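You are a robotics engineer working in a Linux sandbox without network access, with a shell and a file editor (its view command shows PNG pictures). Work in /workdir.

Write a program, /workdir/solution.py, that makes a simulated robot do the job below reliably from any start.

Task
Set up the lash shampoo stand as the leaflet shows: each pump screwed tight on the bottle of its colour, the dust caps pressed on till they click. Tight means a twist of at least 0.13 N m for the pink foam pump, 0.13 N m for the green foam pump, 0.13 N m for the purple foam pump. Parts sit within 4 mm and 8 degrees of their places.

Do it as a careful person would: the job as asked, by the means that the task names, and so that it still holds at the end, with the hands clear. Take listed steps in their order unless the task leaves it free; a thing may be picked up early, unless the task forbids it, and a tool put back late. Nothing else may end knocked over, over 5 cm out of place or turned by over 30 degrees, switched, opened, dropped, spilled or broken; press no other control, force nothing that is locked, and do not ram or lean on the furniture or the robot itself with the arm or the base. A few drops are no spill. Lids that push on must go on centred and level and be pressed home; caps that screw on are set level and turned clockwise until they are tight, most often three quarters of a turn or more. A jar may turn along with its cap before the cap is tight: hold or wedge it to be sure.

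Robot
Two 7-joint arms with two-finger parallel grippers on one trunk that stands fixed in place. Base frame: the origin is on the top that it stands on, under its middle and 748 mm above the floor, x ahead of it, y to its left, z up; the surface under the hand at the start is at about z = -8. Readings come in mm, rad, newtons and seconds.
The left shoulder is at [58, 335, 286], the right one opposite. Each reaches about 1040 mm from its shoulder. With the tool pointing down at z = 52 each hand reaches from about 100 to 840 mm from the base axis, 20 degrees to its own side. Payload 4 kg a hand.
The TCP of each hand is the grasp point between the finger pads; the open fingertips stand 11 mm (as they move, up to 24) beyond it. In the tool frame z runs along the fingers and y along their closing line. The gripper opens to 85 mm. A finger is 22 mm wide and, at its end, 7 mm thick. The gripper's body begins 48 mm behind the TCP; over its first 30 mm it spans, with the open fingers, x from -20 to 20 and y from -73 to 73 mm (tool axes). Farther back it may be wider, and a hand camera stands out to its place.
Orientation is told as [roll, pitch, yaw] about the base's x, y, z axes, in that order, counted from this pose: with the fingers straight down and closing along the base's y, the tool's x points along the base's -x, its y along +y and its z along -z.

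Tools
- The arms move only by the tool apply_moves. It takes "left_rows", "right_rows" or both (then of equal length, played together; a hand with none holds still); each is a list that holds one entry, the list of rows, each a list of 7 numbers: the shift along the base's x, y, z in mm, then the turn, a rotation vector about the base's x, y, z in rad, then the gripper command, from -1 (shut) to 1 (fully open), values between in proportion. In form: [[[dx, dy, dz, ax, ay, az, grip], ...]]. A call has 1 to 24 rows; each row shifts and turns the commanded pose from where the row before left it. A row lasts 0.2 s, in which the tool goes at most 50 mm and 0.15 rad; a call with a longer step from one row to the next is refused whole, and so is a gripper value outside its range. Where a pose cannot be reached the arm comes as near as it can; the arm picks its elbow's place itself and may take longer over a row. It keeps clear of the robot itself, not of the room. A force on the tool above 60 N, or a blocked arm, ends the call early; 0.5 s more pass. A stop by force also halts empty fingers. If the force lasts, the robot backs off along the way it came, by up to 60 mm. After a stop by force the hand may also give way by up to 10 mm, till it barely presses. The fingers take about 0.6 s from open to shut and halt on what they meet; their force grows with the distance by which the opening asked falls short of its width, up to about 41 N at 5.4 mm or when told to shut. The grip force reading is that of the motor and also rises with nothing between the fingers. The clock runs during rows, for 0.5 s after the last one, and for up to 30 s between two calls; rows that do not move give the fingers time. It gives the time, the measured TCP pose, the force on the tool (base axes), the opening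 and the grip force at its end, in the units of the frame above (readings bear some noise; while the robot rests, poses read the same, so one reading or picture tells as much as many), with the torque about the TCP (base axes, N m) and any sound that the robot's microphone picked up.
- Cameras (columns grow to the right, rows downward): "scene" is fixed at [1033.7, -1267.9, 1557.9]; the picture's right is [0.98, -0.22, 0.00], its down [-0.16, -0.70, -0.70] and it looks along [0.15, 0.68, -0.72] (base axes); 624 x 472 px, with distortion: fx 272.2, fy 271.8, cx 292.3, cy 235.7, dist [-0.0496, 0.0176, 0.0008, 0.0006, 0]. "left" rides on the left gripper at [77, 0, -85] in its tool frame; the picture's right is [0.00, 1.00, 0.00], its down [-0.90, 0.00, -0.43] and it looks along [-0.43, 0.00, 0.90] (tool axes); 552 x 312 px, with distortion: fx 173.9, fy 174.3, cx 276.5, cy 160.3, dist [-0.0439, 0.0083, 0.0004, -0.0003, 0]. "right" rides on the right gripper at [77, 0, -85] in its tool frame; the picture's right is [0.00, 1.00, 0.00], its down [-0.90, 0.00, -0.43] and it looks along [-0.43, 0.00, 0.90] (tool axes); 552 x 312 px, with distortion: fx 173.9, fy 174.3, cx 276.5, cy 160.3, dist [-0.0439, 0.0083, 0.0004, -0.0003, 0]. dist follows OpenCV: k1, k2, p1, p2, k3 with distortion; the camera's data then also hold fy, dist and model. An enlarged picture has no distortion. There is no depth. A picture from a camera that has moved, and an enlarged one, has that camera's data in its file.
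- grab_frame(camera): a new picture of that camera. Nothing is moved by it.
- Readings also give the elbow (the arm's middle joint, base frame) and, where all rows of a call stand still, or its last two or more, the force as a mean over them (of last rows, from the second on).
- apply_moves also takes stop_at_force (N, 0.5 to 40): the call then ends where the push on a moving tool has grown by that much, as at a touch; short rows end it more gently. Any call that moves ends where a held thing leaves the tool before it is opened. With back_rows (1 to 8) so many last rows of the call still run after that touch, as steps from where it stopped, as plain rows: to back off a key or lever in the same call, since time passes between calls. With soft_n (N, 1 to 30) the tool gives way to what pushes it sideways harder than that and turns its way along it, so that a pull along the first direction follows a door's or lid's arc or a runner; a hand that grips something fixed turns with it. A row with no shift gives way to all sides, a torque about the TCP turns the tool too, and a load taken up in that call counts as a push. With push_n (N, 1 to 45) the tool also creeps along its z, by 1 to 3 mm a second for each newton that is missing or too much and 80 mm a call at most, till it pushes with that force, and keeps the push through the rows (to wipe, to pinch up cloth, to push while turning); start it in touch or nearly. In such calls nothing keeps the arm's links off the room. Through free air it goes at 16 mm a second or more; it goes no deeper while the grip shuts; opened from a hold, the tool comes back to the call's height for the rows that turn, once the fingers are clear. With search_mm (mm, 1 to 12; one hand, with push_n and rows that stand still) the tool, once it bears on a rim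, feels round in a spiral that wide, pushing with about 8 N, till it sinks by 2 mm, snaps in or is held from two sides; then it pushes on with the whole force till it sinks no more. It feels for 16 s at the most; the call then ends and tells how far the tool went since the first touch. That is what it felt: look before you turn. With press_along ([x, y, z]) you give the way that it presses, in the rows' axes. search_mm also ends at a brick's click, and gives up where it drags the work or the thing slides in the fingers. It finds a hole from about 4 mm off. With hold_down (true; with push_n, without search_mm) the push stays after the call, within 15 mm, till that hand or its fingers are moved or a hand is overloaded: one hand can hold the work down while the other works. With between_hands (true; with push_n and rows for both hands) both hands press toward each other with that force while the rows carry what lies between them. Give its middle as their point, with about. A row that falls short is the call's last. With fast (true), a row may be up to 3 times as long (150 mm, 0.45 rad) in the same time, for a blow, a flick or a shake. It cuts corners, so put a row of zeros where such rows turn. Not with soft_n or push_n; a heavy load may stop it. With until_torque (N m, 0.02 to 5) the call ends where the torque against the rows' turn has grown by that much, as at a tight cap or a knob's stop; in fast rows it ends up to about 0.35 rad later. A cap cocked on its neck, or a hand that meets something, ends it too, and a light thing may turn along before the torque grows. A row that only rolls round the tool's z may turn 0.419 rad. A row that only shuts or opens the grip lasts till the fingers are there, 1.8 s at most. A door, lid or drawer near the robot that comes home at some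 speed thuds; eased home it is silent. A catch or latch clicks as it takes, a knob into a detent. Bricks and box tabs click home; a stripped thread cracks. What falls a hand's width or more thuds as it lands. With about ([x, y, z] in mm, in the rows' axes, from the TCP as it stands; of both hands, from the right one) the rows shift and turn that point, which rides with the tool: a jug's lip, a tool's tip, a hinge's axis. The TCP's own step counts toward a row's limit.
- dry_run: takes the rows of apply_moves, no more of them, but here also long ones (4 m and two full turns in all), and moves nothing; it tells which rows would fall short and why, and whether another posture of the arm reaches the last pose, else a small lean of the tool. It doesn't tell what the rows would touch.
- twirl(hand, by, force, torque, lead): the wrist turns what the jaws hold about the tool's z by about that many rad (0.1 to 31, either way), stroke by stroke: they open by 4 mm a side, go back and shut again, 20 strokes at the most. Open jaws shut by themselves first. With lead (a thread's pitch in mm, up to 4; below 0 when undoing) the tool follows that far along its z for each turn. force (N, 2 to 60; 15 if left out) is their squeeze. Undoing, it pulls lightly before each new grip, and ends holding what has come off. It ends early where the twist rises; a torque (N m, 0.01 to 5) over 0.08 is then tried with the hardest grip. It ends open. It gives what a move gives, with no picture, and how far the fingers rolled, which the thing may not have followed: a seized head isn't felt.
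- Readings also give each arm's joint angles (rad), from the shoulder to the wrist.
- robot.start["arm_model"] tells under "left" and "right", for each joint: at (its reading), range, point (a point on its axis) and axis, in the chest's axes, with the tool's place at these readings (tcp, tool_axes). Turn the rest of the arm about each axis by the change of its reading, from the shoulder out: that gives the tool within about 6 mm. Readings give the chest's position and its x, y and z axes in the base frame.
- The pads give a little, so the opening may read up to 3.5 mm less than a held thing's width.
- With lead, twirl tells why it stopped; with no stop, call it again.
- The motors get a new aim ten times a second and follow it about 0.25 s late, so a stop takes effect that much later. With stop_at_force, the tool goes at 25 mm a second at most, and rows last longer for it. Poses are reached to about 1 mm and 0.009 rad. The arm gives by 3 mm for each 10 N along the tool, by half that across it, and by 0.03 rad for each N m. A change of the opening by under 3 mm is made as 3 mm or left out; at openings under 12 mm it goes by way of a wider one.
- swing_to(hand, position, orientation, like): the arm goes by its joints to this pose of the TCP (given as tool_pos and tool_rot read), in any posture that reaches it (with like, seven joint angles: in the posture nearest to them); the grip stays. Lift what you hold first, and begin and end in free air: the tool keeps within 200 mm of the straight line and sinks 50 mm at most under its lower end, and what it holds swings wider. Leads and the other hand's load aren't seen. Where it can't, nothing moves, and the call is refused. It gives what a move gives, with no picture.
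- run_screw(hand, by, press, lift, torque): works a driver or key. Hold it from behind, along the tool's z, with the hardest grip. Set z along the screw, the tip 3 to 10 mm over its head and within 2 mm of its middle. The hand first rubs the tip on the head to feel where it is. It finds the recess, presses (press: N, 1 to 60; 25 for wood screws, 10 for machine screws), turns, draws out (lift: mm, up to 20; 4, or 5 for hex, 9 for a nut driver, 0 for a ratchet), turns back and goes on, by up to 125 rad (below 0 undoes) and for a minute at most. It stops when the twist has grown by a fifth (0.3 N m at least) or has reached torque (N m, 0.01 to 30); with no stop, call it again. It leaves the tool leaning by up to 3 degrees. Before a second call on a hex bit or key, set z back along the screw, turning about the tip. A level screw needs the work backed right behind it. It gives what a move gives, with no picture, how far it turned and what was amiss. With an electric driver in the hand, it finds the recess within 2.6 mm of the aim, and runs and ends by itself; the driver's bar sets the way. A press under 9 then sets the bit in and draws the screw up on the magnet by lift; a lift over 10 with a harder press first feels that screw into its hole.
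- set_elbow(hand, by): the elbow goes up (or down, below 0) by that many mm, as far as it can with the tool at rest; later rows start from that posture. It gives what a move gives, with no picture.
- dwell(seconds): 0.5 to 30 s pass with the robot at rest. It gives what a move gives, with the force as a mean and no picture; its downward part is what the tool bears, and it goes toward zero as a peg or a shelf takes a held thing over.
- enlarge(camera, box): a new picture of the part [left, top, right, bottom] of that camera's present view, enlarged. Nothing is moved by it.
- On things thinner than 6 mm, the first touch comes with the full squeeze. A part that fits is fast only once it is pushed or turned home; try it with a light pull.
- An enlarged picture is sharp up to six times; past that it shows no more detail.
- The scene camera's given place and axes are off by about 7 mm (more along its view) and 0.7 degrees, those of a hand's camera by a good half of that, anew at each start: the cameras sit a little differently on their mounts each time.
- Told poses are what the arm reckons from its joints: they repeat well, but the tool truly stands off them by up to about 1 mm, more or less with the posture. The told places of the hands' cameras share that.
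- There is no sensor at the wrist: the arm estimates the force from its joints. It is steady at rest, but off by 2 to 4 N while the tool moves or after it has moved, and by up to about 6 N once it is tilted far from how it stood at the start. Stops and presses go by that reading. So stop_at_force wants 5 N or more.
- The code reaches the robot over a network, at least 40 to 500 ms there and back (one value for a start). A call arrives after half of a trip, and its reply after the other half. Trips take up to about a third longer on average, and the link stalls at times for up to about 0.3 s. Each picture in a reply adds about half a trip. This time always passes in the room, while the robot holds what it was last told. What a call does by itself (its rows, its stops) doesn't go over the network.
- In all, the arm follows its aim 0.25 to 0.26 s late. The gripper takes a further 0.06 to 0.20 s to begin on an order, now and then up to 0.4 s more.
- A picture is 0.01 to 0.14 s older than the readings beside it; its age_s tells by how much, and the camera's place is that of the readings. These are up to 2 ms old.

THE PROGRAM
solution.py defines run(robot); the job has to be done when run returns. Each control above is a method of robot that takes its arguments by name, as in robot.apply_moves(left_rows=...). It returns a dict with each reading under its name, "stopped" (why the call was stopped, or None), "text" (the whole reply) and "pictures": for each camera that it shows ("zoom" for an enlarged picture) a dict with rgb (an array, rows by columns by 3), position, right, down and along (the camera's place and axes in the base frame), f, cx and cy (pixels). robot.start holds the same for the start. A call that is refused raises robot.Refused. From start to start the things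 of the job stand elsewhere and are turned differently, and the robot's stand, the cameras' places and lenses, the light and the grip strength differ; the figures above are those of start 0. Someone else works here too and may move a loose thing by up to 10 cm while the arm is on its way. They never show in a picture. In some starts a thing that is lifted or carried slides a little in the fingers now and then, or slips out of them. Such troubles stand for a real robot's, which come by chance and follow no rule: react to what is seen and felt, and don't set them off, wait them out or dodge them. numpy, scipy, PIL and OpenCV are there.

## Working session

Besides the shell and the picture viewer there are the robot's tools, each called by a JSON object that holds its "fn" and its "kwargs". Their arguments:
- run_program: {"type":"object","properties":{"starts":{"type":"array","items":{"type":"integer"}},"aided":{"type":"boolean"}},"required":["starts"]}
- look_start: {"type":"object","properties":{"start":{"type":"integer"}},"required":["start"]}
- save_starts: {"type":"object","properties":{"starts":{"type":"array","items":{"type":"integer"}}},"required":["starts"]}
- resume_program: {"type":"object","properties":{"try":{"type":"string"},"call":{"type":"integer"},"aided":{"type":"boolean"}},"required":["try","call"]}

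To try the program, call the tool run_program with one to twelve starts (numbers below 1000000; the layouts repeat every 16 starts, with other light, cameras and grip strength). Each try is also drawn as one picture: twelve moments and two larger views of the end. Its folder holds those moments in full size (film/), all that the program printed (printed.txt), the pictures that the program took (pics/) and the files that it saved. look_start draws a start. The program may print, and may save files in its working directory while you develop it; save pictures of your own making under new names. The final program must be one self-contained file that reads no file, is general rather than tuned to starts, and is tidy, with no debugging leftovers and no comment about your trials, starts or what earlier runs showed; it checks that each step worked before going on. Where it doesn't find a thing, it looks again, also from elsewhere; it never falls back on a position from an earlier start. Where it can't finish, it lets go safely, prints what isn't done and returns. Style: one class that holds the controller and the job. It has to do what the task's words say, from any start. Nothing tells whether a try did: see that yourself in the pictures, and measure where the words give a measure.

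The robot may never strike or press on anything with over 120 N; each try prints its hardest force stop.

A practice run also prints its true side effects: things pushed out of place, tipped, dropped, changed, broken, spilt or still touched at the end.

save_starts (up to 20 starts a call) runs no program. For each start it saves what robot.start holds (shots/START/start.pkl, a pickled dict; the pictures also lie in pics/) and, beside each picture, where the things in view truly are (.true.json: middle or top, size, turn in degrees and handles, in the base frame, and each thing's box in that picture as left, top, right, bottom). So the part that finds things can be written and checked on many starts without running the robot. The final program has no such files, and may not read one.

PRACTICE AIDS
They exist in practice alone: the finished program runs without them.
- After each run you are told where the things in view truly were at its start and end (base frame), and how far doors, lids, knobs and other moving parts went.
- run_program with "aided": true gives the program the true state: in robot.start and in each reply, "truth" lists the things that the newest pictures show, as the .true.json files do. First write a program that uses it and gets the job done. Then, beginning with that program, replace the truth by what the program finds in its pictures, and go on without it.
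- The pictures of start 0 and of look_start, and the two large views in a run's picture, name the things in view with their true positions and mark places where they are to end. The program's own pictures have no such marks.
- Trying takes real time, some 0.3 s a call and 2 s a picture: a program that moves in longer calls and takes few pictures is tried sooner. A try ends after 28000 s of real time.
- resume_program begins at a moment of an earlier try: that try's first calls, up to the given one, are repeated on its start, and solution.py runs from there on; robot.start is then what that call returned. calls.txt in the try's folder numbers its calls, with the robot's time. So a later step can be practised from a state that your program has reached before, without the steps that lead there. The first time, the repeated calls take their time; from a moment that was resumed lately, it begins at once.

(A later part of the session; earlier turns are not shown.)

```bash
cd /workdir && ls && wc -l src/*.py && cat mk.sh && cat src/00_head.py src/10_motion.py
```

```text
__pycache__
base.py
build.sh
exp.py
mk.sh
mont.py
pics
runs
shots
solution.py
src
start0
tmp
   399 src/00_head.py
   277 src/10_motion.py
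   154 src/20_grasp.py
    95 src/30_camera.py
   109 src/35_fit.py
    61 src/38_depth.py
   145 src/40_find.py
   156 src/45_locate.py
   196 src/50_handle.py
   188 src/60_job.py
    36 src/dev_exp.py
   136 src/dev_log.py
    17 src/dev_truth.py
    11 src/x0.py
    19 src/x1.py
    30 src/x2.py
  2029 total
#!/bin/bash
# ./mk.sh            dev build;  ./mk.sh final ; ./mk.sh RUN CALL  resume build
cd /workdir/src
if [ "$1" = final ]; then cat [0-9]*.py > ../solution.py
else cat [0-9]*.py dev_log.py > ../solution.py; [ -n "$2" ] && echo "RESUME = ('$1', $2)" >> ../solution.py; fi
python3 -m py_compile ../solution.py && wc -l ../solution.py
"""Sets up the lash shampoo stand in the leaflet's order: bottles, pumps, dust caps, brushes.

Lengths are in mm, angles in rad. Poses are 4 x 4 matrices in the base frame. Every loose part
is a body of revolution, given by its foot point and its axis; a "station" is a distance from
the foot along that axis.
"""
import contextlib
import functools
import itertools
import re
from types import SimpleNamespace as Record

import cv2
import numpy as np
from scipy import ndimage
from scipy.optimize import least_squares
from scipy.spatial import ConvexHull
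from scipy.spatial.distance import cdist
from scipy.spatial.transform import Rotation

HANDS = ("left", "right")
SIDES, OTHER = {"left": 1, "right": -1}, {"left": "right", "right": "left"}
COLOURS = ("pink", "green", "purple")
UP = np.array([0.0, 0.0, 1.0])
TOOL_DOWN = np.diag([-1.0, 1.0, -1.0])
UPPER_ARM, FOREARM, WRIST_TO_TCP, ELBOW_OUT = 420.8, 314.3, 309.5, 0.45

# A hand camera in its tool frame (right, down, along, place), and a line of sight that clears the fingers.
CAMERA_MOUNT = np.array([[0, -0.9027, -0.4303, 77], [1, 0, 0, 0], [0, -0.4303, 0.9027, -85], [0, 0, 0, 1.0]])
SIGHT_LINE = np.array([-0.2, 0.0, 0.98])
PICTURE_SIZE, CONTRAST_UNIT = (552, 312), 10000
# The survey goes on at a height above all that stands on the table; its stops are x, y and an outward lean.
SAFE_HEIGHT = 340.0
SURVEY_STOPS = {
    "left": ((330, 300, 0), (440, 480, 0), (480, 340, 0), (600, 480, 0.2), (740, 400, 0.35), (620, 290, 0.2),
             (720, 180, 0.35), (520, 160, 0)),
    "right": ((230, -390, 0), (250, -250, 0), (400, -380, 0), (400, -190, -0.1), (560, -240, 0.1), (660, -110, 0.3),
              (480, -60, 0), (330, -70, 0)),
}

# Maps of the table top cover these x and y.
MAP_CELL = 2.0
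MAP_X, MAP_Y = np.arange(40, 1120, MAP_CELL), np.arange(-560, 860, MAP_CELL)

# The stand, in a frame on the middle of its top.
STAND_SIZE = np.array([210.0, 90.0, 32.0])
POCKETS = ((-68.0, 12.0), (0.0, 12.0), (68.0, 12.0))
DOTS = ((-68.0, -26.0), (0.0, -26.0), (68.0, -26.0))
BRUSH_HOLES = ((-34.0, -28.0), (34.0, -28.0))
POCKET_RADIUS, DOT_RADIUS, BRUSH_HOLE_RADIUS, POCKET_DEPTH = 20.7, 5.0, 5.3, 24.5

# The trays, in a frame on the table under their middle.
TRAY_SIZE, TRAY_FLOOR, TRAY_RIM = np.array([250.0, 280.0]), 6.0, 12.0
RACK_SIZE, RACK_Y, RACK_HOLES, RACK_HOLE_RADIUS = np.array([220.0, 44.0, 82.0]), 70.0, (-72.0, 0.0, 72.0), 11.5
SOCKETS, SOCKET_RADII, SOCKET_HEIGHT = ((-40.0, 60.0), (40.0, 60.0)), (6.2, 10.0), 30.0

# The leaflet's board, in a frame under the middle of its lower edge.
LEAFLET_SIZE, LEAFLET_SLOPE = np.array([420.0, 297.0, 8.0]), np.radians(63)

# Each kind of part as a stack of cylinders: first station, last station, radius.
SHAPES = {
    "bottle": ((0, 80, 20.0), (80, 95, 15.0)),
    "pump": ((0, 52, 2.1), (52, 68, 10.0), (68, 86.5, 18.5), (86.5, 93.5, 14.6), (93.5, 115, 13.0)),
    "cap": ((0, 34, 17.5),),
    "brush": ((0, 78, 5.0), (78, 98, 7.5)),
}
# The same more finely, for the cameras: station, radius, and whether that circle shows as a line.
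PROFILES = {
    "bottle": ((0, 18, 0), (2, 19.8, 0), (37, 20.1, 1), (67, 20.1, 1), (75.3, 19.8, 0), (79, 18.3, 0), (81, 14.3, 0),
               (95, 14.7, 0), (95, 11.8, 1)),
    "pump": ((0, 2.2, 1), (53, 2.3, 0), (53, 4.3, 1), (62.5, 10, 0), (68.5, 10, 0), (68.5, 18.5, 1), (85, 18.7, 0),
             (86, 17.9, 0), (86, 14.8, 1), (92.2, 14.7, 0), (93, 13.6, 0), (93, 7, 0), (104.7, 7, 0),
             (104.7, 10.3, 1), (113.8, 10.4, 0)),
    "cap": ((0, 17.3, 1), (33.2, 17.1, 1)),
    "brush": ((0, 3.2, 0), (58, 4.8, 1), (75.7, 5.2, 1), (88.7, 7.6, 0), (94, 7, 0), (98, 3.2, 0)),
}
# How each kind may rest: the station by which it is spotted, its height over the table, the axis's upward part.
RESTS = {
    "bottle": ((86, 90, 1.0), (19, 23, 0.0)),
    "pump": ((77, 23, 0.0), (77, 23, -0.3), (77, 91, 1.0), (77, 41, -1.0)),
    "cap": ((33, 36, 1.0), (17, 20, 0.0)),
    "brush": ((88, 94, 1.0), (50, 8, 0.0)),
}
# The same for a part that has fallen onto other things or leans on them.
ODD_RESTS = {
    "bottle": ((86, 118, 1.0), (86, 105, 0.9), (86, 75, 0.7), (86, 50, 0.35), (19, 52, 0.0), (19, 45, -0.4), (19, 80, -1.0)),
    "pump": ((77, 25, -0.6), (77, 35, -0.85), (77, 45, 0.5), (77, 52, 0.0), (77, 60, -0.7), (77, 80, 0.85), (77, 102, 0.0),
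             (77, 112, 0.85), (77, 118, 0.3), (77, 105, -0.8)),
    "cap": ((33, 65, 1.0), (17, 50, 0.0), (33, 115, 1.0), (17, 100, 0.0), (33, 141, 1.0), (17, 125, 0.0)),
    "brush": ((50, 37, 0.0), (50, 24, 0.35), (50, 24, -0.35), (50, 45, 0.75), (50, 45, -0.75), (50, 75, 0.8), (50, 95, 0.0)),
}
# The hue of each colour, as the angle of (red, blue) against green.
HUES = {"pink": 0.1, "green": -2.25, "purple": 0.95}
# Where the pads may take each kind: station, width there, reluctance. Only the first serves to fit it.
HOLDS = {
    "bottle": ((62.0, 40.0, 0.0), (40.0, 40.0, 0.5), (88.0, 30.0, 2.0), (15.0, 40.0, 2.0)),
    "pump": ((77.5, 37.0, 0.0), (109.0, 20.5, 3.5), (38.0, 4.5, 3.5), (15.0, 4.5, 4.5)),
    "cap": ((21.0, 35.0, 0.0), (13.0, 35.0, 0.5)),
    "brush": ((62.0, 11.0, 0.0), (40.0, 10.0, 1.0), (15.0, 9.0, 2.0)),
}
BRACING_HOLDS = ((45.0, 40.0, 0.0), (55.0, 40.0, 0.0), (64.0, 40.0, 0.0))
CAP_FLIP = np.array([[1, 0, 0, 0], [0, -1, 0, 0], [0, 0, -1, 33.2], [0, 0, 0, 1]])
SQUEEZE = {"bottle": 10.0, "pump": 10.0, "cap": 4.5, "brush": 10.0}
# Each kind's seat: the height of its foot over the stand's top, and the way down to it from where it first enters.
SEAT_HEIGHT = {"bottle": -24.5, "pump": -8.5, "cap": 74.0, "brush": -24.0}
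SEAT_WAY = {"bottle": 24.5, "pump": 79.0, "cap": 29.0, "brush": 24.0}
HOVER, PUSH_LENGTHS = 14.0, (20.0, 40.0)
# A pump is turned by its shoulder while the fingertips bear on its collar and keep it level. The other hand
# holds the bottle; where it can't, a harder push jams the bottle in its pocket.
THREAD_TRAVEL, THREAD_TURNS, COLLAR_TOP, SHOULDER_WIDTH = 4.5, 1.5, 86.5, 29.2
TIGHT_TWIST, SCREW_PUSH, JAM_PUSH, CAP_PUSH = 0.13, 15.0, 45.0, 42.0
# Scores of a fit from which a thing may be there, and from which it is taken to be there.
HINT, SEEN = 0.1, 0.2
ATTEMPTS = 9


class Trouble(Exception):
    """A step did not work out."""


def unit(v):
    v = np.asarray(v, float)
    return v / np.maximum(np.linalg.norm(v, axis=-1, keepdims=True), 1e-9)


def norm(v):
    return np.linalg.norm(v, axis=-1)


def turn_matrix(rotvec):
    rotvec = np.asarray(rotvec, float)
    return Rotation.from_rotvec(rotvec.reshape(-1, 3)).as_matrix().reshape(rotvec.shape[:-1] + (3, 3))


def yaw_matrix(angle):
    return turn_matrix(np.multiply.outer(angle, UP))


def heading(angle):
    return np.stack([np.cos(angle), np.sin(angle), np.zeros_like(angle, float)], -1)


def make_pose(position, axes):
    position, axes = np.asarray(position, float), np.asarray(axes, float)
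    pose = np.zeros(np.broadcast_shapes(position.shape[:-1], axes.shape[:-2]) + (4, 4))
    pose[..., :3, :3], pose[..., :3, 3], pose[..., 3, 3] = axes, position, 1.0
    return pose


def shifted(pose, by):
    return make_pose(pose[..., :3, 3] + by, pose[..., :3, :3])


def transform(pose, points):
    """Points (n x 3) given in the frame of each pose, in the outer frame."""
    return np.asarray(points, float) @ np.swapaxes(pose[..., :3, :3], -1, -2) + pose[..., None, :3, 3]


def axis_frame(axis):
    """Axes whose z is the given one and whose x is as near to straight up as it can be."""
    x = UP - axis * axis[2] if abs(axis[2]) < 0.95 else np.array([1.0, 0, 0]) - axis * axis[0]
    x = unit(x)
    return np.stack([x, np.cross(axis, x), axis], -1)


def zyz_angles(axes):
    """The turns about z, the new y and the newest z that lead to these axes."""
    return np.stack([np.arctan2(axes[..., 1, 2], axes[..., 0, 2]), np.arccos(np.clip(axes[..., 2, 2], -1, 1)),
                     np.arctan2(axes[..., 2, 1], -axes[..., 2, 0])], -1)


def turn_between(poses, pose):
    """The angles by which poses are turned from another."""
    return np.arccos(np.clip(((poses[..., :3, :3] * pose[:3, :3]).sum((-2, -1)) - 1) / 2, -1, 1))


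def distinct(options, pose_of, count):
    """The first options whose poses differ clearly from those before them."""
    chosen = []
    for option in options:
        pose = pose_of(option)
        if len(chosen) < count and all(turn_between(pose, other) > 0.25 or norm(pose[:3, 3] - other[:3, 3]) > 60 for other in chosen):
            chosen.append(pose)
            yield option


def pose_steps(path):
    """Shifts and rotation vectors between successive poses."""
    turns = path[1:, :3, :3] @ np.swapaxes(path[:-1, :3, :3], -1, -2)
    return np.hstack([np.diff(path[:, :3, 3], axis=0), Rotation.from_matrix(turns).as_rotvec()])


def leg(start, goal, stride):
    """The rows of a straight move that starts and ends gently."""
    whole = pose_steps(np.array([start, goal]))[0]
    count = int(np.ceil(1.2 * max(norm(whole[:3]) / stride, norm(whole[3:]) / 0.14)))
    weights = np.r_[0.45, np.ones(count - 1), 0.45] if count > 2 else np.ones(max(count, 1))
    return np.outer(weights / weights.sum(), whole)


def fingertip(opening):
    """How far the fingertips stand beyond the TCP."""
    return np.sqrt(57.0 ** 2 - (opening / 2 - 5.8) ** 2) - 32.6


def hand_spheres(opening):
    """Spheres (x, y, z, radius) in the tool frame that cover the fingers, hand, camera and wrist."""
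    half, tip = opening / 2, fingertip(opening)
    finger = [(x, half + 3.5, tip - back, 3.6) for x in (-8, 0, 8) for back in (3, 11)]
    finger += [(x, half + 6, tip - back, 6.5) for x in (-5, 5) for back in (20, 31)]
    finger += [(x, half + 11, tip - 45, 13) for x in (-7, 7)]
    finger += [(0, (half + 78) / 2, tip - 60, 14), (0, 53 + opening / 8, -68, 13), (0, 24, -72, 24)]
    body = [(0, 0, -70, 22), (0, 0, -102, 42), (-42, 0, -100, 24), (80, 0, -90, 20), (56, 0, -106, 16),
            (64, -28, -135, 24), (64, 0, -135, 24), (64, 28, -135, 24), (48, 0, -165, 24)]
    body += [(0, 0, z, 44) for z in (-140, -180, -220, -260)] + [(0, 0, -305, 54)]
    return np.array(finger + [(x, -y, z, r) for x, y, z, r in finger] + body, float)


@functools.cache
def part_spheres(kind):
    """Spheres (x, y, z, radius) in a part's own frame that roughly fill it."""
    spheres = []
    for first, last, radius in SHAPES[kind]:
        inset = min(radius, (last - first) / 2)
        count = int((last - first - 2 * inset) / 10) + 2
        spheres += [(0, 0, s, radius) for s in np.unique(np.linspace(first + inset, last - inset, count))]
    return np.array(spheres, float)


def placed(pose, spheres):
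    return np.column_stack([transform(pose, spheres[:, :3]), spheres[:, 3]])


def apart(covers, cover):
    """The least gap between each of several sets of spheres and one other set, all given as middles and radii."""
    gaps = (cdist(covers[0].reshape(-1, 3), cover[0]) - cover[1]).min(1)
    return (gaps.reshape(covers[0].shape[:-1]) - covers[1]).min(-1)


def ring(x, y, z, radius):
    """Points and tangents (n x 6) of a level circle."""
    out = heading(np.linspace(0, 2 * np.pi, int(8 + 1.6 * radius), endpoint=False))
    return np.hstack([(x, y, z) + radius * out, np.cross(UP, out)])


def rectangle(x, y, z, size):
    """Points and tangents (n x 6) of a level rectangle."""
    corners = (x, y, z) + np.array([(-1, -1, 0), (1, -1, 0), (1, 1, 0), (-1, 1, 0)]) * (size[0] / 2, size[1] / 2, 0)
    return np.array([(*point, *unit(b - a)) for a, b in zip(corners, np.roll(corners, -1, 0))
                     for point in np.linspace(a, b, int(norm(b - a) / 8))[1:-1]])


def leaflet_board():
    axes = turn_matrix([LEAFLET_SLOPE, 0, 0])
    return make_pose(axes[:, 1] * LEAFLET_SIZE[1] / 2, axes)


@functools.cache
def fixed_boxes(kind):
    """The boxes that make up the stand, a tray or the leaflet: the pose of each one's middle and half its size."""
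    def box(x, y, top, size):
        return make_pose([x, y, top - size[2] / 2], np.eye(3)), np.array(size) / 2

    if kind == "stand":
        return [box(0, 0, 0, STAND_SIZE)]
    if kind == "leaflet":
        return [(leaflet_board(), LEAFLET_SIZE / 2), box(0, 160, 220, (LEAFLET_SIZE[0], 70, 220))]
    if kind == "sockets":
        return [box(x, y, SOCKET_HEIGHT, (18, 18, SOCKET_HEIGHT)) for x, y in SOCKETS]
    if kind == "rack":
        legs = [box(side * (RACK_SIZE[0] / 2 - 2), RACK_Y, RACK_SIZE[2], (4, *RACK_SIZE[1:])) for side in (-1, 1)]
        return legs + [box(0, RACK_Y, RACK_SIZE[2], (*RACK_SIZE[:2], 4))]
    boxes = [box(0, 0, TRAY_FLOOR, (*TRAY_SIZE, TRAY_FLOOR))]
    for side in (-1, 1):
        boxes += [box(side * (TRAY_SIZE[0] / 2 - 2), 0, TRAY_RIM, (4, TRAY_SIZE[1], TRAY_RIM)),
                  box(0, side * (TRAY_SIZE[1] / 2 - 2), TRAY_RIM, (TRAY_SIZE[0], 4, TRAY_RIM))]
    return boxes


@functools.cache
def fixed_edges(kind):
    """The edges of the stand, a tray or the leaflet that show from above, in its own frame."""
    if kind == "leaflet":
        edges = rectangle(0, 0, 0, LEAFLET_SIZE)
        return np.hstack([transform(leaflet_board(), edges[:, :3]), edges[:, 3:] @ leaflet_board()[:3, :3].T])
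    if kind == "stand":
        circles = ((POCKETS, POCKET_RADIUS), (DOTS, DOT_RADIUS), (BRUSH_HOLES, BRUSH_HOLE_RADIUS))
        return np.vstack([rectangle(0, 0, 0, STAND_SIZE)]
                         + [ring(x, y, 0, radius) for places, radius in circles for x, y in places])
    if kind == "sockets":
        return np.vstack([ring(x, y, SOCKET_HEIGHT, radius) for x, y in SOCKETS for radius in SOCKET_RADII])
    if kind == "rack":
        return np.vstack([rectangle(0, RACK_Y, RACK_SIZE[2], RACK_SIZE)]
                         + [ring(x, RACK_Y, RACK_SIZE[2], RACK_HOLE_RADIUS) for x in RACK_HOLES])
    return np.vstack([rectangle(0, 0, TRAY_RIM, TRAY_SIZE), rectangle(0, 0, TRAY_RIM, TRAY_SIZE - 6),
                      rectangle(0, 0, 0, TRAY_SIZE)])


def part_edges(kind, eye):
    """The outline and the lines of a part that an eye sees; all in the part's frame."""
    profile = np.array(PROFILES[kind], float)
    stations, radii = np.r_[0, profile[:, 0], profile[-1, 0]], np.r_[0, profile[:, 1], 0]
    rise, flare = np.diff(stations), np.diff(radii)
< truncated lines 341-454 >
...     return {hand + "_rows": [[[float(v) for v in step] + [grip] for step in steps]]}

    def play(self, hand, steps, **options):
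        """Runs rows in as many calls as it takes and returns the last reply."""
        for chunk in np.array_split(np.asarray(steps, float), -(-len(steps) // 24)):
            reply = self.call("apply_moves", **self.rows(hand, chunk), **options)
            if reply["stopped"]:
                break
        self.check_grip(hand)
        return reply

    def check_grip(self, hand):
        held = self.held[hand]
        if held and self.state[hand + "_opening"] < held.opening - 2.5:
            held.part.seen_at, self.held[hand] = self.pose(hand)[:3, 3], None
            raise Trouble(f"the {self.name(held.part)} slipped out of the fingers")

    @staticmethod
    def name(part):
        return f"{part.colour} {part.kind}" if part.colour else part.kind

    def set_jaws(self, hand, opening):
        self.opening[hand] = float(np.clip(opening, 0, 85))
        self.play(hand, np.zeros((1, 6)))
        return self.state[hand + "_opening"]

    def move(self, hand, goal, stride=40.0, **options):
        """Moves straight to a pose nearby."""
        return self.play(hand, leg(self.pose(hand), goal, stride), **options)

    def lower(self, hand, goal, force=6.0):
        """Moves straight toward a pose till the tool meets something; tells whether it did."""
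        for _ in range(4):
            before = self.pose(hand)[:3, 3]
            if not self.move(hand, goal, 10.0, stop_at_force=force)["stopped"]:
                return False
            pushed = -np.dot(self.state[hand + "_contact_force"], unit(goal[:3, 3] - before))
            if norm(self.pose(hand)[:3, 3] - before) < 1.0 or pushed > force + 6:
                break
        return True

    def settle(self, hand, goal):
        """Moves to a pose and takes out what the arm misses it by."""
        for _ in range(3):
            self.move(hand, goal, 25.0)
            miss = pose_steps(np.array([self.pose(hand), goal]))[0]
            if norm(miss[:3]) < 0.35 and norm(miss[3:]) < 0.005:
                break

    # ------------------------------------------------------------------ reach and room

    def shoulder(self, hand):
        return np.array(self.state["chest position"]) + (60.0, 330.0 if hand == "left" else -330.0, 0.0)

    def links(self, hand, angles):
        """The joints' points and axes, and the tool's pose, for sets of joint angles."""
        model = self.arm_model[hand]
        moved = make_pose(self.state["chest position"], np.transpose(self.state["chest axes"]))
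        points, axes = [], []
        for k, (point, axis) in enumerate(zip(np.array(model["point"]), unit(model["axis"]))):
            turn = turn_matrix(np.multiply.outer(angles[..., k] - model["at"][k], axis))
            moved = moved @ make_pose(point - turn @ point, turn)
            points.append(transform(moved, [point])[..., 0, :])
            axes.append(moved[..., :3, :3] @ axis)
        return Record(points=np.stack(points, -2), axes=np.stack(axes, -2), elbow=points[3], wrist=points[5],
                      tool=moved @ make_pose(model["tcp"], np.transpose(model["tool_axes"])))

    def posture(self, hand, poses):
        """Roughly, the arm's reach, elbow, wrist and joint angles for tool poses, with the elbow up and out.

        The angles come in two sets, the second with the wrist flipped."""
        side = SIDES[hand]
        wrist = poses[..., :3, 3] - WRIST_TO_TCP * poses[..., :3, 2]
        line = wrist - self.shoulder(hand)
        reach, ahead = norm(line), unit(line)
        along = np.minimum((reach ** 2 + UPPER_ARM ** 2 - FOREARM ** 2) / (2 * reach), UPPER_ARM - 0.5)
        left = unit(np.cross(UP, ahead))
        bulge = unit(np.cross(ahead, left) + ELBOW_OUT * side * left)
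        upper = along[..., None] * ahead + np.sqrt(UPPER_ARM ** 2 - along ** 2)[..., None] * bulge
        hinge = np.cross(bulge, ahead)
        upper_axes, fore_axes = (np.stack([np.cross(hinge, link), hinge, link], -1) for link in (unit(upper), unit(line - upper)))
        flex = np.arccos(np.clip((upper_axes * fore_axes)[..., 2:].sum(-2), -1, 1))
        in_forearm = np.swapaxes(fore_axes, -1, -2) @ poses[..., :3, :3] * (-1, -1, 1)
        angles = np.concatenate([zyz_angles(upper_axes), flex, zyz_angles(in_forearm)], -1)
        flipped = (angles - np.pi * np.sign(angles) * (0, 0, 0, 0, 1, 0, 1)) * (1, 1, 1, 1, 1, -1, 1)
        return Record(reach=reach, elbow=self.shoulder(hand) + upper, wrist=wrist, tool=poses,
                      angles=np.array([angles, flipped]) * (-side, 1, side, 1, side, 1, side))

    def solve(self, hand, pose, angles):
        """The joint angles, near to the given ones, that take the tool to a pose or as near to it as they can."""
        low, high = np.transpose(self.arm_model[hand]["range"])
        for _ in range(12):
            arm = self.links(hand, angles)
            rates = np.hstack([np.cross(arm.axes, arm.tool[:3, 3] - arm.points), 300 * arm.axes])
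            miss = pose_steps(np.array([arm.tool, pose]))[0] * (1, 1, 1, 300, 300, 300)
            if norm(miss) < 0.05:
                break
            change = rates @ np.linalg.solve(rates.T @ rates + (40 + 30 * norm(miss)) * np.eye(6), miss)
            angles = np.clip(angles + change / max(1, norm(change) / 0.4), low + (0.02, 0.02, 0.02, 0.15, 0.02, 0.02, 0.02), high - 0.02)
        return angles

    @staticmethod
    def strain(posture):
        """For either set of angles: zero for an easy posture, rising to one at the joints' ends."""
        azimuth, _, _, _, twist, bend, roll = np.moveaxis(np.abs(posture.angles), -1, 0)
        return functools.reduce(np.maximum, [0, (posture.reach - 670) / 58, (340 - posture.reach) / 75, (azimuth - 2.3) / 0.6,
                                             twist - 1.6, (bend - 1.65) / 0.33, (0.55 - bend) / 0.35, (roll - 2.3) / 0.6])

    def boxes(self, skip):
        return [(pose @ middle, half) for kind, pose in self.fixed.items() if kind not in skip
                for middle, half in fixed_boxes(kind)["floor" in skip and kind.endswith("tray"):]]

    def overhang(self, points):
        """How far points lie outside the stretch of table on which the things of the job stand."""
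        corners = np.vstack([transform(pose, half * np.array([(-1, -1, 0), (1, -1, 0), (1, 1, 0), (-1, 1, 0)]))
                             for pose, half in self.boxes(())])
        sides = ConvexHull(corners[:, :2]).equations
        return (points[..., :2] @ sides[:, :2].T + sides[:, 2]).max(-1)

    def gaps(self, points, skip=()):
        """Distance from points to the nearest thing in the room but for the parts, or named things, to skip."""
        flat = points.reshape(-1, 3)
        if len(flat) == 0:
            return points[..., 0]
        gap = flat[:, 2] - (-np.inf if "floor" in skip else self.table)
        if self.field is not None:
            cells = np.rint((flat - self.field.origin) / self.field.cell).astype(int)
            inside = np.all((cells >= 0) & (cells < self.field.distance.shape), axis=1)
            gap[inside] = np.minimum(gap[inside], self.field.distance[tuple(cells[inside].T)])
        low = np.flatnonzero(flat[:, 2] < self.table + 380)
        near, near_gap = flat[low], gap[low]
        for pose, half in self.boxes(skip):
            outside = np.abs((near - pose[:3, 3]) @ pose[:3, :3]) - half
            near_gap = np.minimum(near_gap, norm(np.maximum(outside, 0)) + np.minimum(outside.max(1), 0))
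        for part in self.parts:
            if part.foot is None or any(part is other for other in skip):
                continue
            close = np.flatnonzero(norm(near - part.foot) < 210)
            station = (near[close] - part.foot) @ part.axis
            radial = norm(near[close] - part.foot - np.outer(station, part.axis))
            for first, last, radius in SHAPES[part.kind]:
                a, b = np.maximum(first - station, station - last), radial - radius
                distance = np.hypot(np.maximum(a, 0), np.maximum(b, 0)) + np.minimum(np.maximum(a, b), 0)
                near_gap[close] = np.minimum(near_gap[close], distance)
        gap[low] = near_gap
        return gap.reshape(points.shape[:-1])

    @staticmethod
    def cover(arm, opening, load=None):
        """Middles and radii of spheres round hand, forearm and load (spheres in the tool frame) in each posture.

        The farther a piece is from the fingertips, the more it is asked to keep away."""
        spheres = hand_spheres(opening)
        radii = spheres[:, 3] + np.clip(-spheres[:, 2] - 25, 0, 200) * 0.05
        if load is not None:
            spheres, radii = np.vstack([spheres, load]), np.r_[radii, load[:, 3]]
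        share = np.array([0.15, 0.3, 0.5, 0.75, 1.0])[:, None]
        forearm = arm.wrist[..., None, :] * (1 - share) + arm.elbow[..., None, :] * share
        return np.concatenate([transform(arm.tool, spheres[:, :3]), forearm], -2), np.r_[radii, 60, 60, 65, 65, 70]

    def room(self, arm, opening, skip=(), load=None):
        """The least gap between an arm and the things in the room, in each posture."""
        points, radii = self.cover(arm, opening, load)
        return (self.gaps(points, skip) - radii).min(-1)

    def load(self, hand):
        held = self.held[hand]
        return placed(held.in_hand, part_spheres(held.part.kind)) if held else np.zeros((0, 4))

    # ------------------------------------------------------------------ routes

    def within_reach(self, hand, pose):
        """The pose, shifted level toward or away from the shoulder as far as the arm needs."""
        line = self.posture(hand, pose).wrist - self.shoulder(hand)
        level = norm(line[:2])
        limits = np.sqrt(np.maximum(np.array([330.0, 705.0]) ** 2 - line[2] ** 2, 150.0 ** 2))
        return shifted(pose, np.r_[line[:2] / level, 0] * (np.clip(level, *limits) - level))

    def clearance(self, hand, arm):
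        """Like room, for a hand with its present opening and load, and with the other arm where it now is."""
        other = OTHER[hand]
        in_the_way = self.cover(self.links(other, self.angles(other)), self.state[other + "_opening"], self.load(other))
        opening, load = self.state[hand + "_opening"], self.load(hand)
        return np.minimum(self.room(arm, opening, load=load), apart(self.cover(arm, opening, load), in_the_way))

    def stops_between(self, hand, first, last):
        """Joint angles, without the first, that cut a swing into short ones whose ends lie in a line."""
        stops = np.linspace(first, last, int(np.abs(last - first)[:6].max() / 1.0) + 2)
        tools = self.links(hand, stops).tool
        line = make_pose(np.linspace(tools[0, :3, 3], tools[-1, :3, 3], len(stops)), tools[:, :3, :3])
        return [self.solve(hand, self.within_reach(hand, pose), angles) for pose, angles in zip(line[1:-1], stops[1:-1])] + [last]

    def route(self, hand, goal, then):
        """The joint angles at the stops of a free way to a pose: a low one, that keeps a load over the table."""
        onward = self.posture(hand, np.array([goal, *then]))
        costs = self.strain(onward).max(1) ** 2 + 0.05 * np.abs(onward.angles[:, 0] - self.angles(hand)).max(1)
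        joints = np.array([self.angles(hand), self.solve(hand, goal, onward.angles[costs.argmin(), 0])])
        ends = self.links(hand, joints)
        if norm(ends.tool[1, :3, 3] - goal[:3, 3]) > 3:
            return None
        wanted = min(14.0, self.clearance(hand, ends).min() - 1.5)
        for leeway, lift in itertools.product((30, 120, None) if self.held[hand] else (None,), (None, 0, 30, 60, 120, 190, 270)):
            rises = np.zeros(2) if lift is None else ends.tool[:, 2, 3].max() + lift - ends.tool[:, 2, 3]
            first, last = (self.solve(hand, self.within_reach(hand, shifted(end, UP * rise)), angles) if rise else angles
                           for end, rise, angles in zip(ends.tool, rises, joints))
            stops = [joints[0]]
            for corner in (first, last, joints[1]):
                stops += self.stops_between(hand, stops[-1], corner) if norm(corner - stops[-1]) > 0 else []
            arm = self.links(hand, np.vstack([joints] + [np.linspace(a, b, int(norm(b - a) / 0.03) + 3) for a, b in zip(stops, stops[1:])]))
            if leeway and self.overhang(arm.tool[:, :3, 3]).max() > max(*self.overhang(ends.tool[:, :3, 3]), -90) + leeway:
                continue
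            if self.clearance(hand, arm).min() >= wanted:
                return stops[1:]
        return None

    def can_follow(self, hand, poses):
        """Whether the arm can go straight through these poses from where it is."""
        steps = pose_steps(np.array([self.pose(hand), *poses]))
        return "fall short" not in self.robot.dry_run(**self.rows(hand, steps))["text"]

    def go(self, hand, goal, then=()):
        """Swings an arm to a pose; tells whether it got there and can go on through the poses in 'then'."""
        stops = self.route(hand, goal, then)
        for angles in stops or ():
            pose = self.links(hand, angles).tool
            try:
                reply = self.call("swing_to", hand=hand, position=pose[:3, 3].tolist(), like=angles.tolist(),
                                  orientation=Rotation.from_matrix(pose[:3, :3] @ TOOL_DOWN).as_euler("xyz").tolist())
            except self.robot.Refused:
                return False
            self.check_grip(hand)
            if reply["stopped"]:
                raise Trouble(f"the {hand} arm was stopped on its way: {reply['stopped']}")
        return stops is not None and (len(then) == 0 or self.can_follow(hand, then))

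    def park(self, hand):
        """Takes a hand out to its side, clear of the other one."""
        side = SIDES[hand]
        if hand not in self.parked:
            poses = make_pose([330, side * 520, SAFE_HEIGHT + 20], yaw_matrix(np.radians(np.arange(0, 360, 45))) @ TOOL_DOWN)
            rolls = self.posture(hand, poses).angles[0, :, 6]
            if not any(self.go(hand, pose) for pose in poses[np.argsort(np.abs(rolls - self.angles(hand)[6] / 2))[:3]]):
                raise Trouble(f"the {hand} arm found no way out to its side")
            self.parked.add(hand)

    def travel(self, hand, goal, then=(), opening=None):
        """Like go, with the other hand out of the way; at the end, empty jaws are set to an opening."""
        self.park(OTHER[hand])
        self.parked.discard(hand)
        if not self.go(hand, goal, then):
            return False
        if opening not in (None, self.opening[hand]) and not self.held[hand]:
            self.set_jaws(hand, opening)
        return True

    def effort(self, hand, poses):
        """The largest turn of a joint on the way to each pose."""
        arm = self.posture(hand, poses)
        return np.choose(self.strain(arm).argmin(0), np.abs(arm.angles - self.angles(hand)).max(-1))
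```

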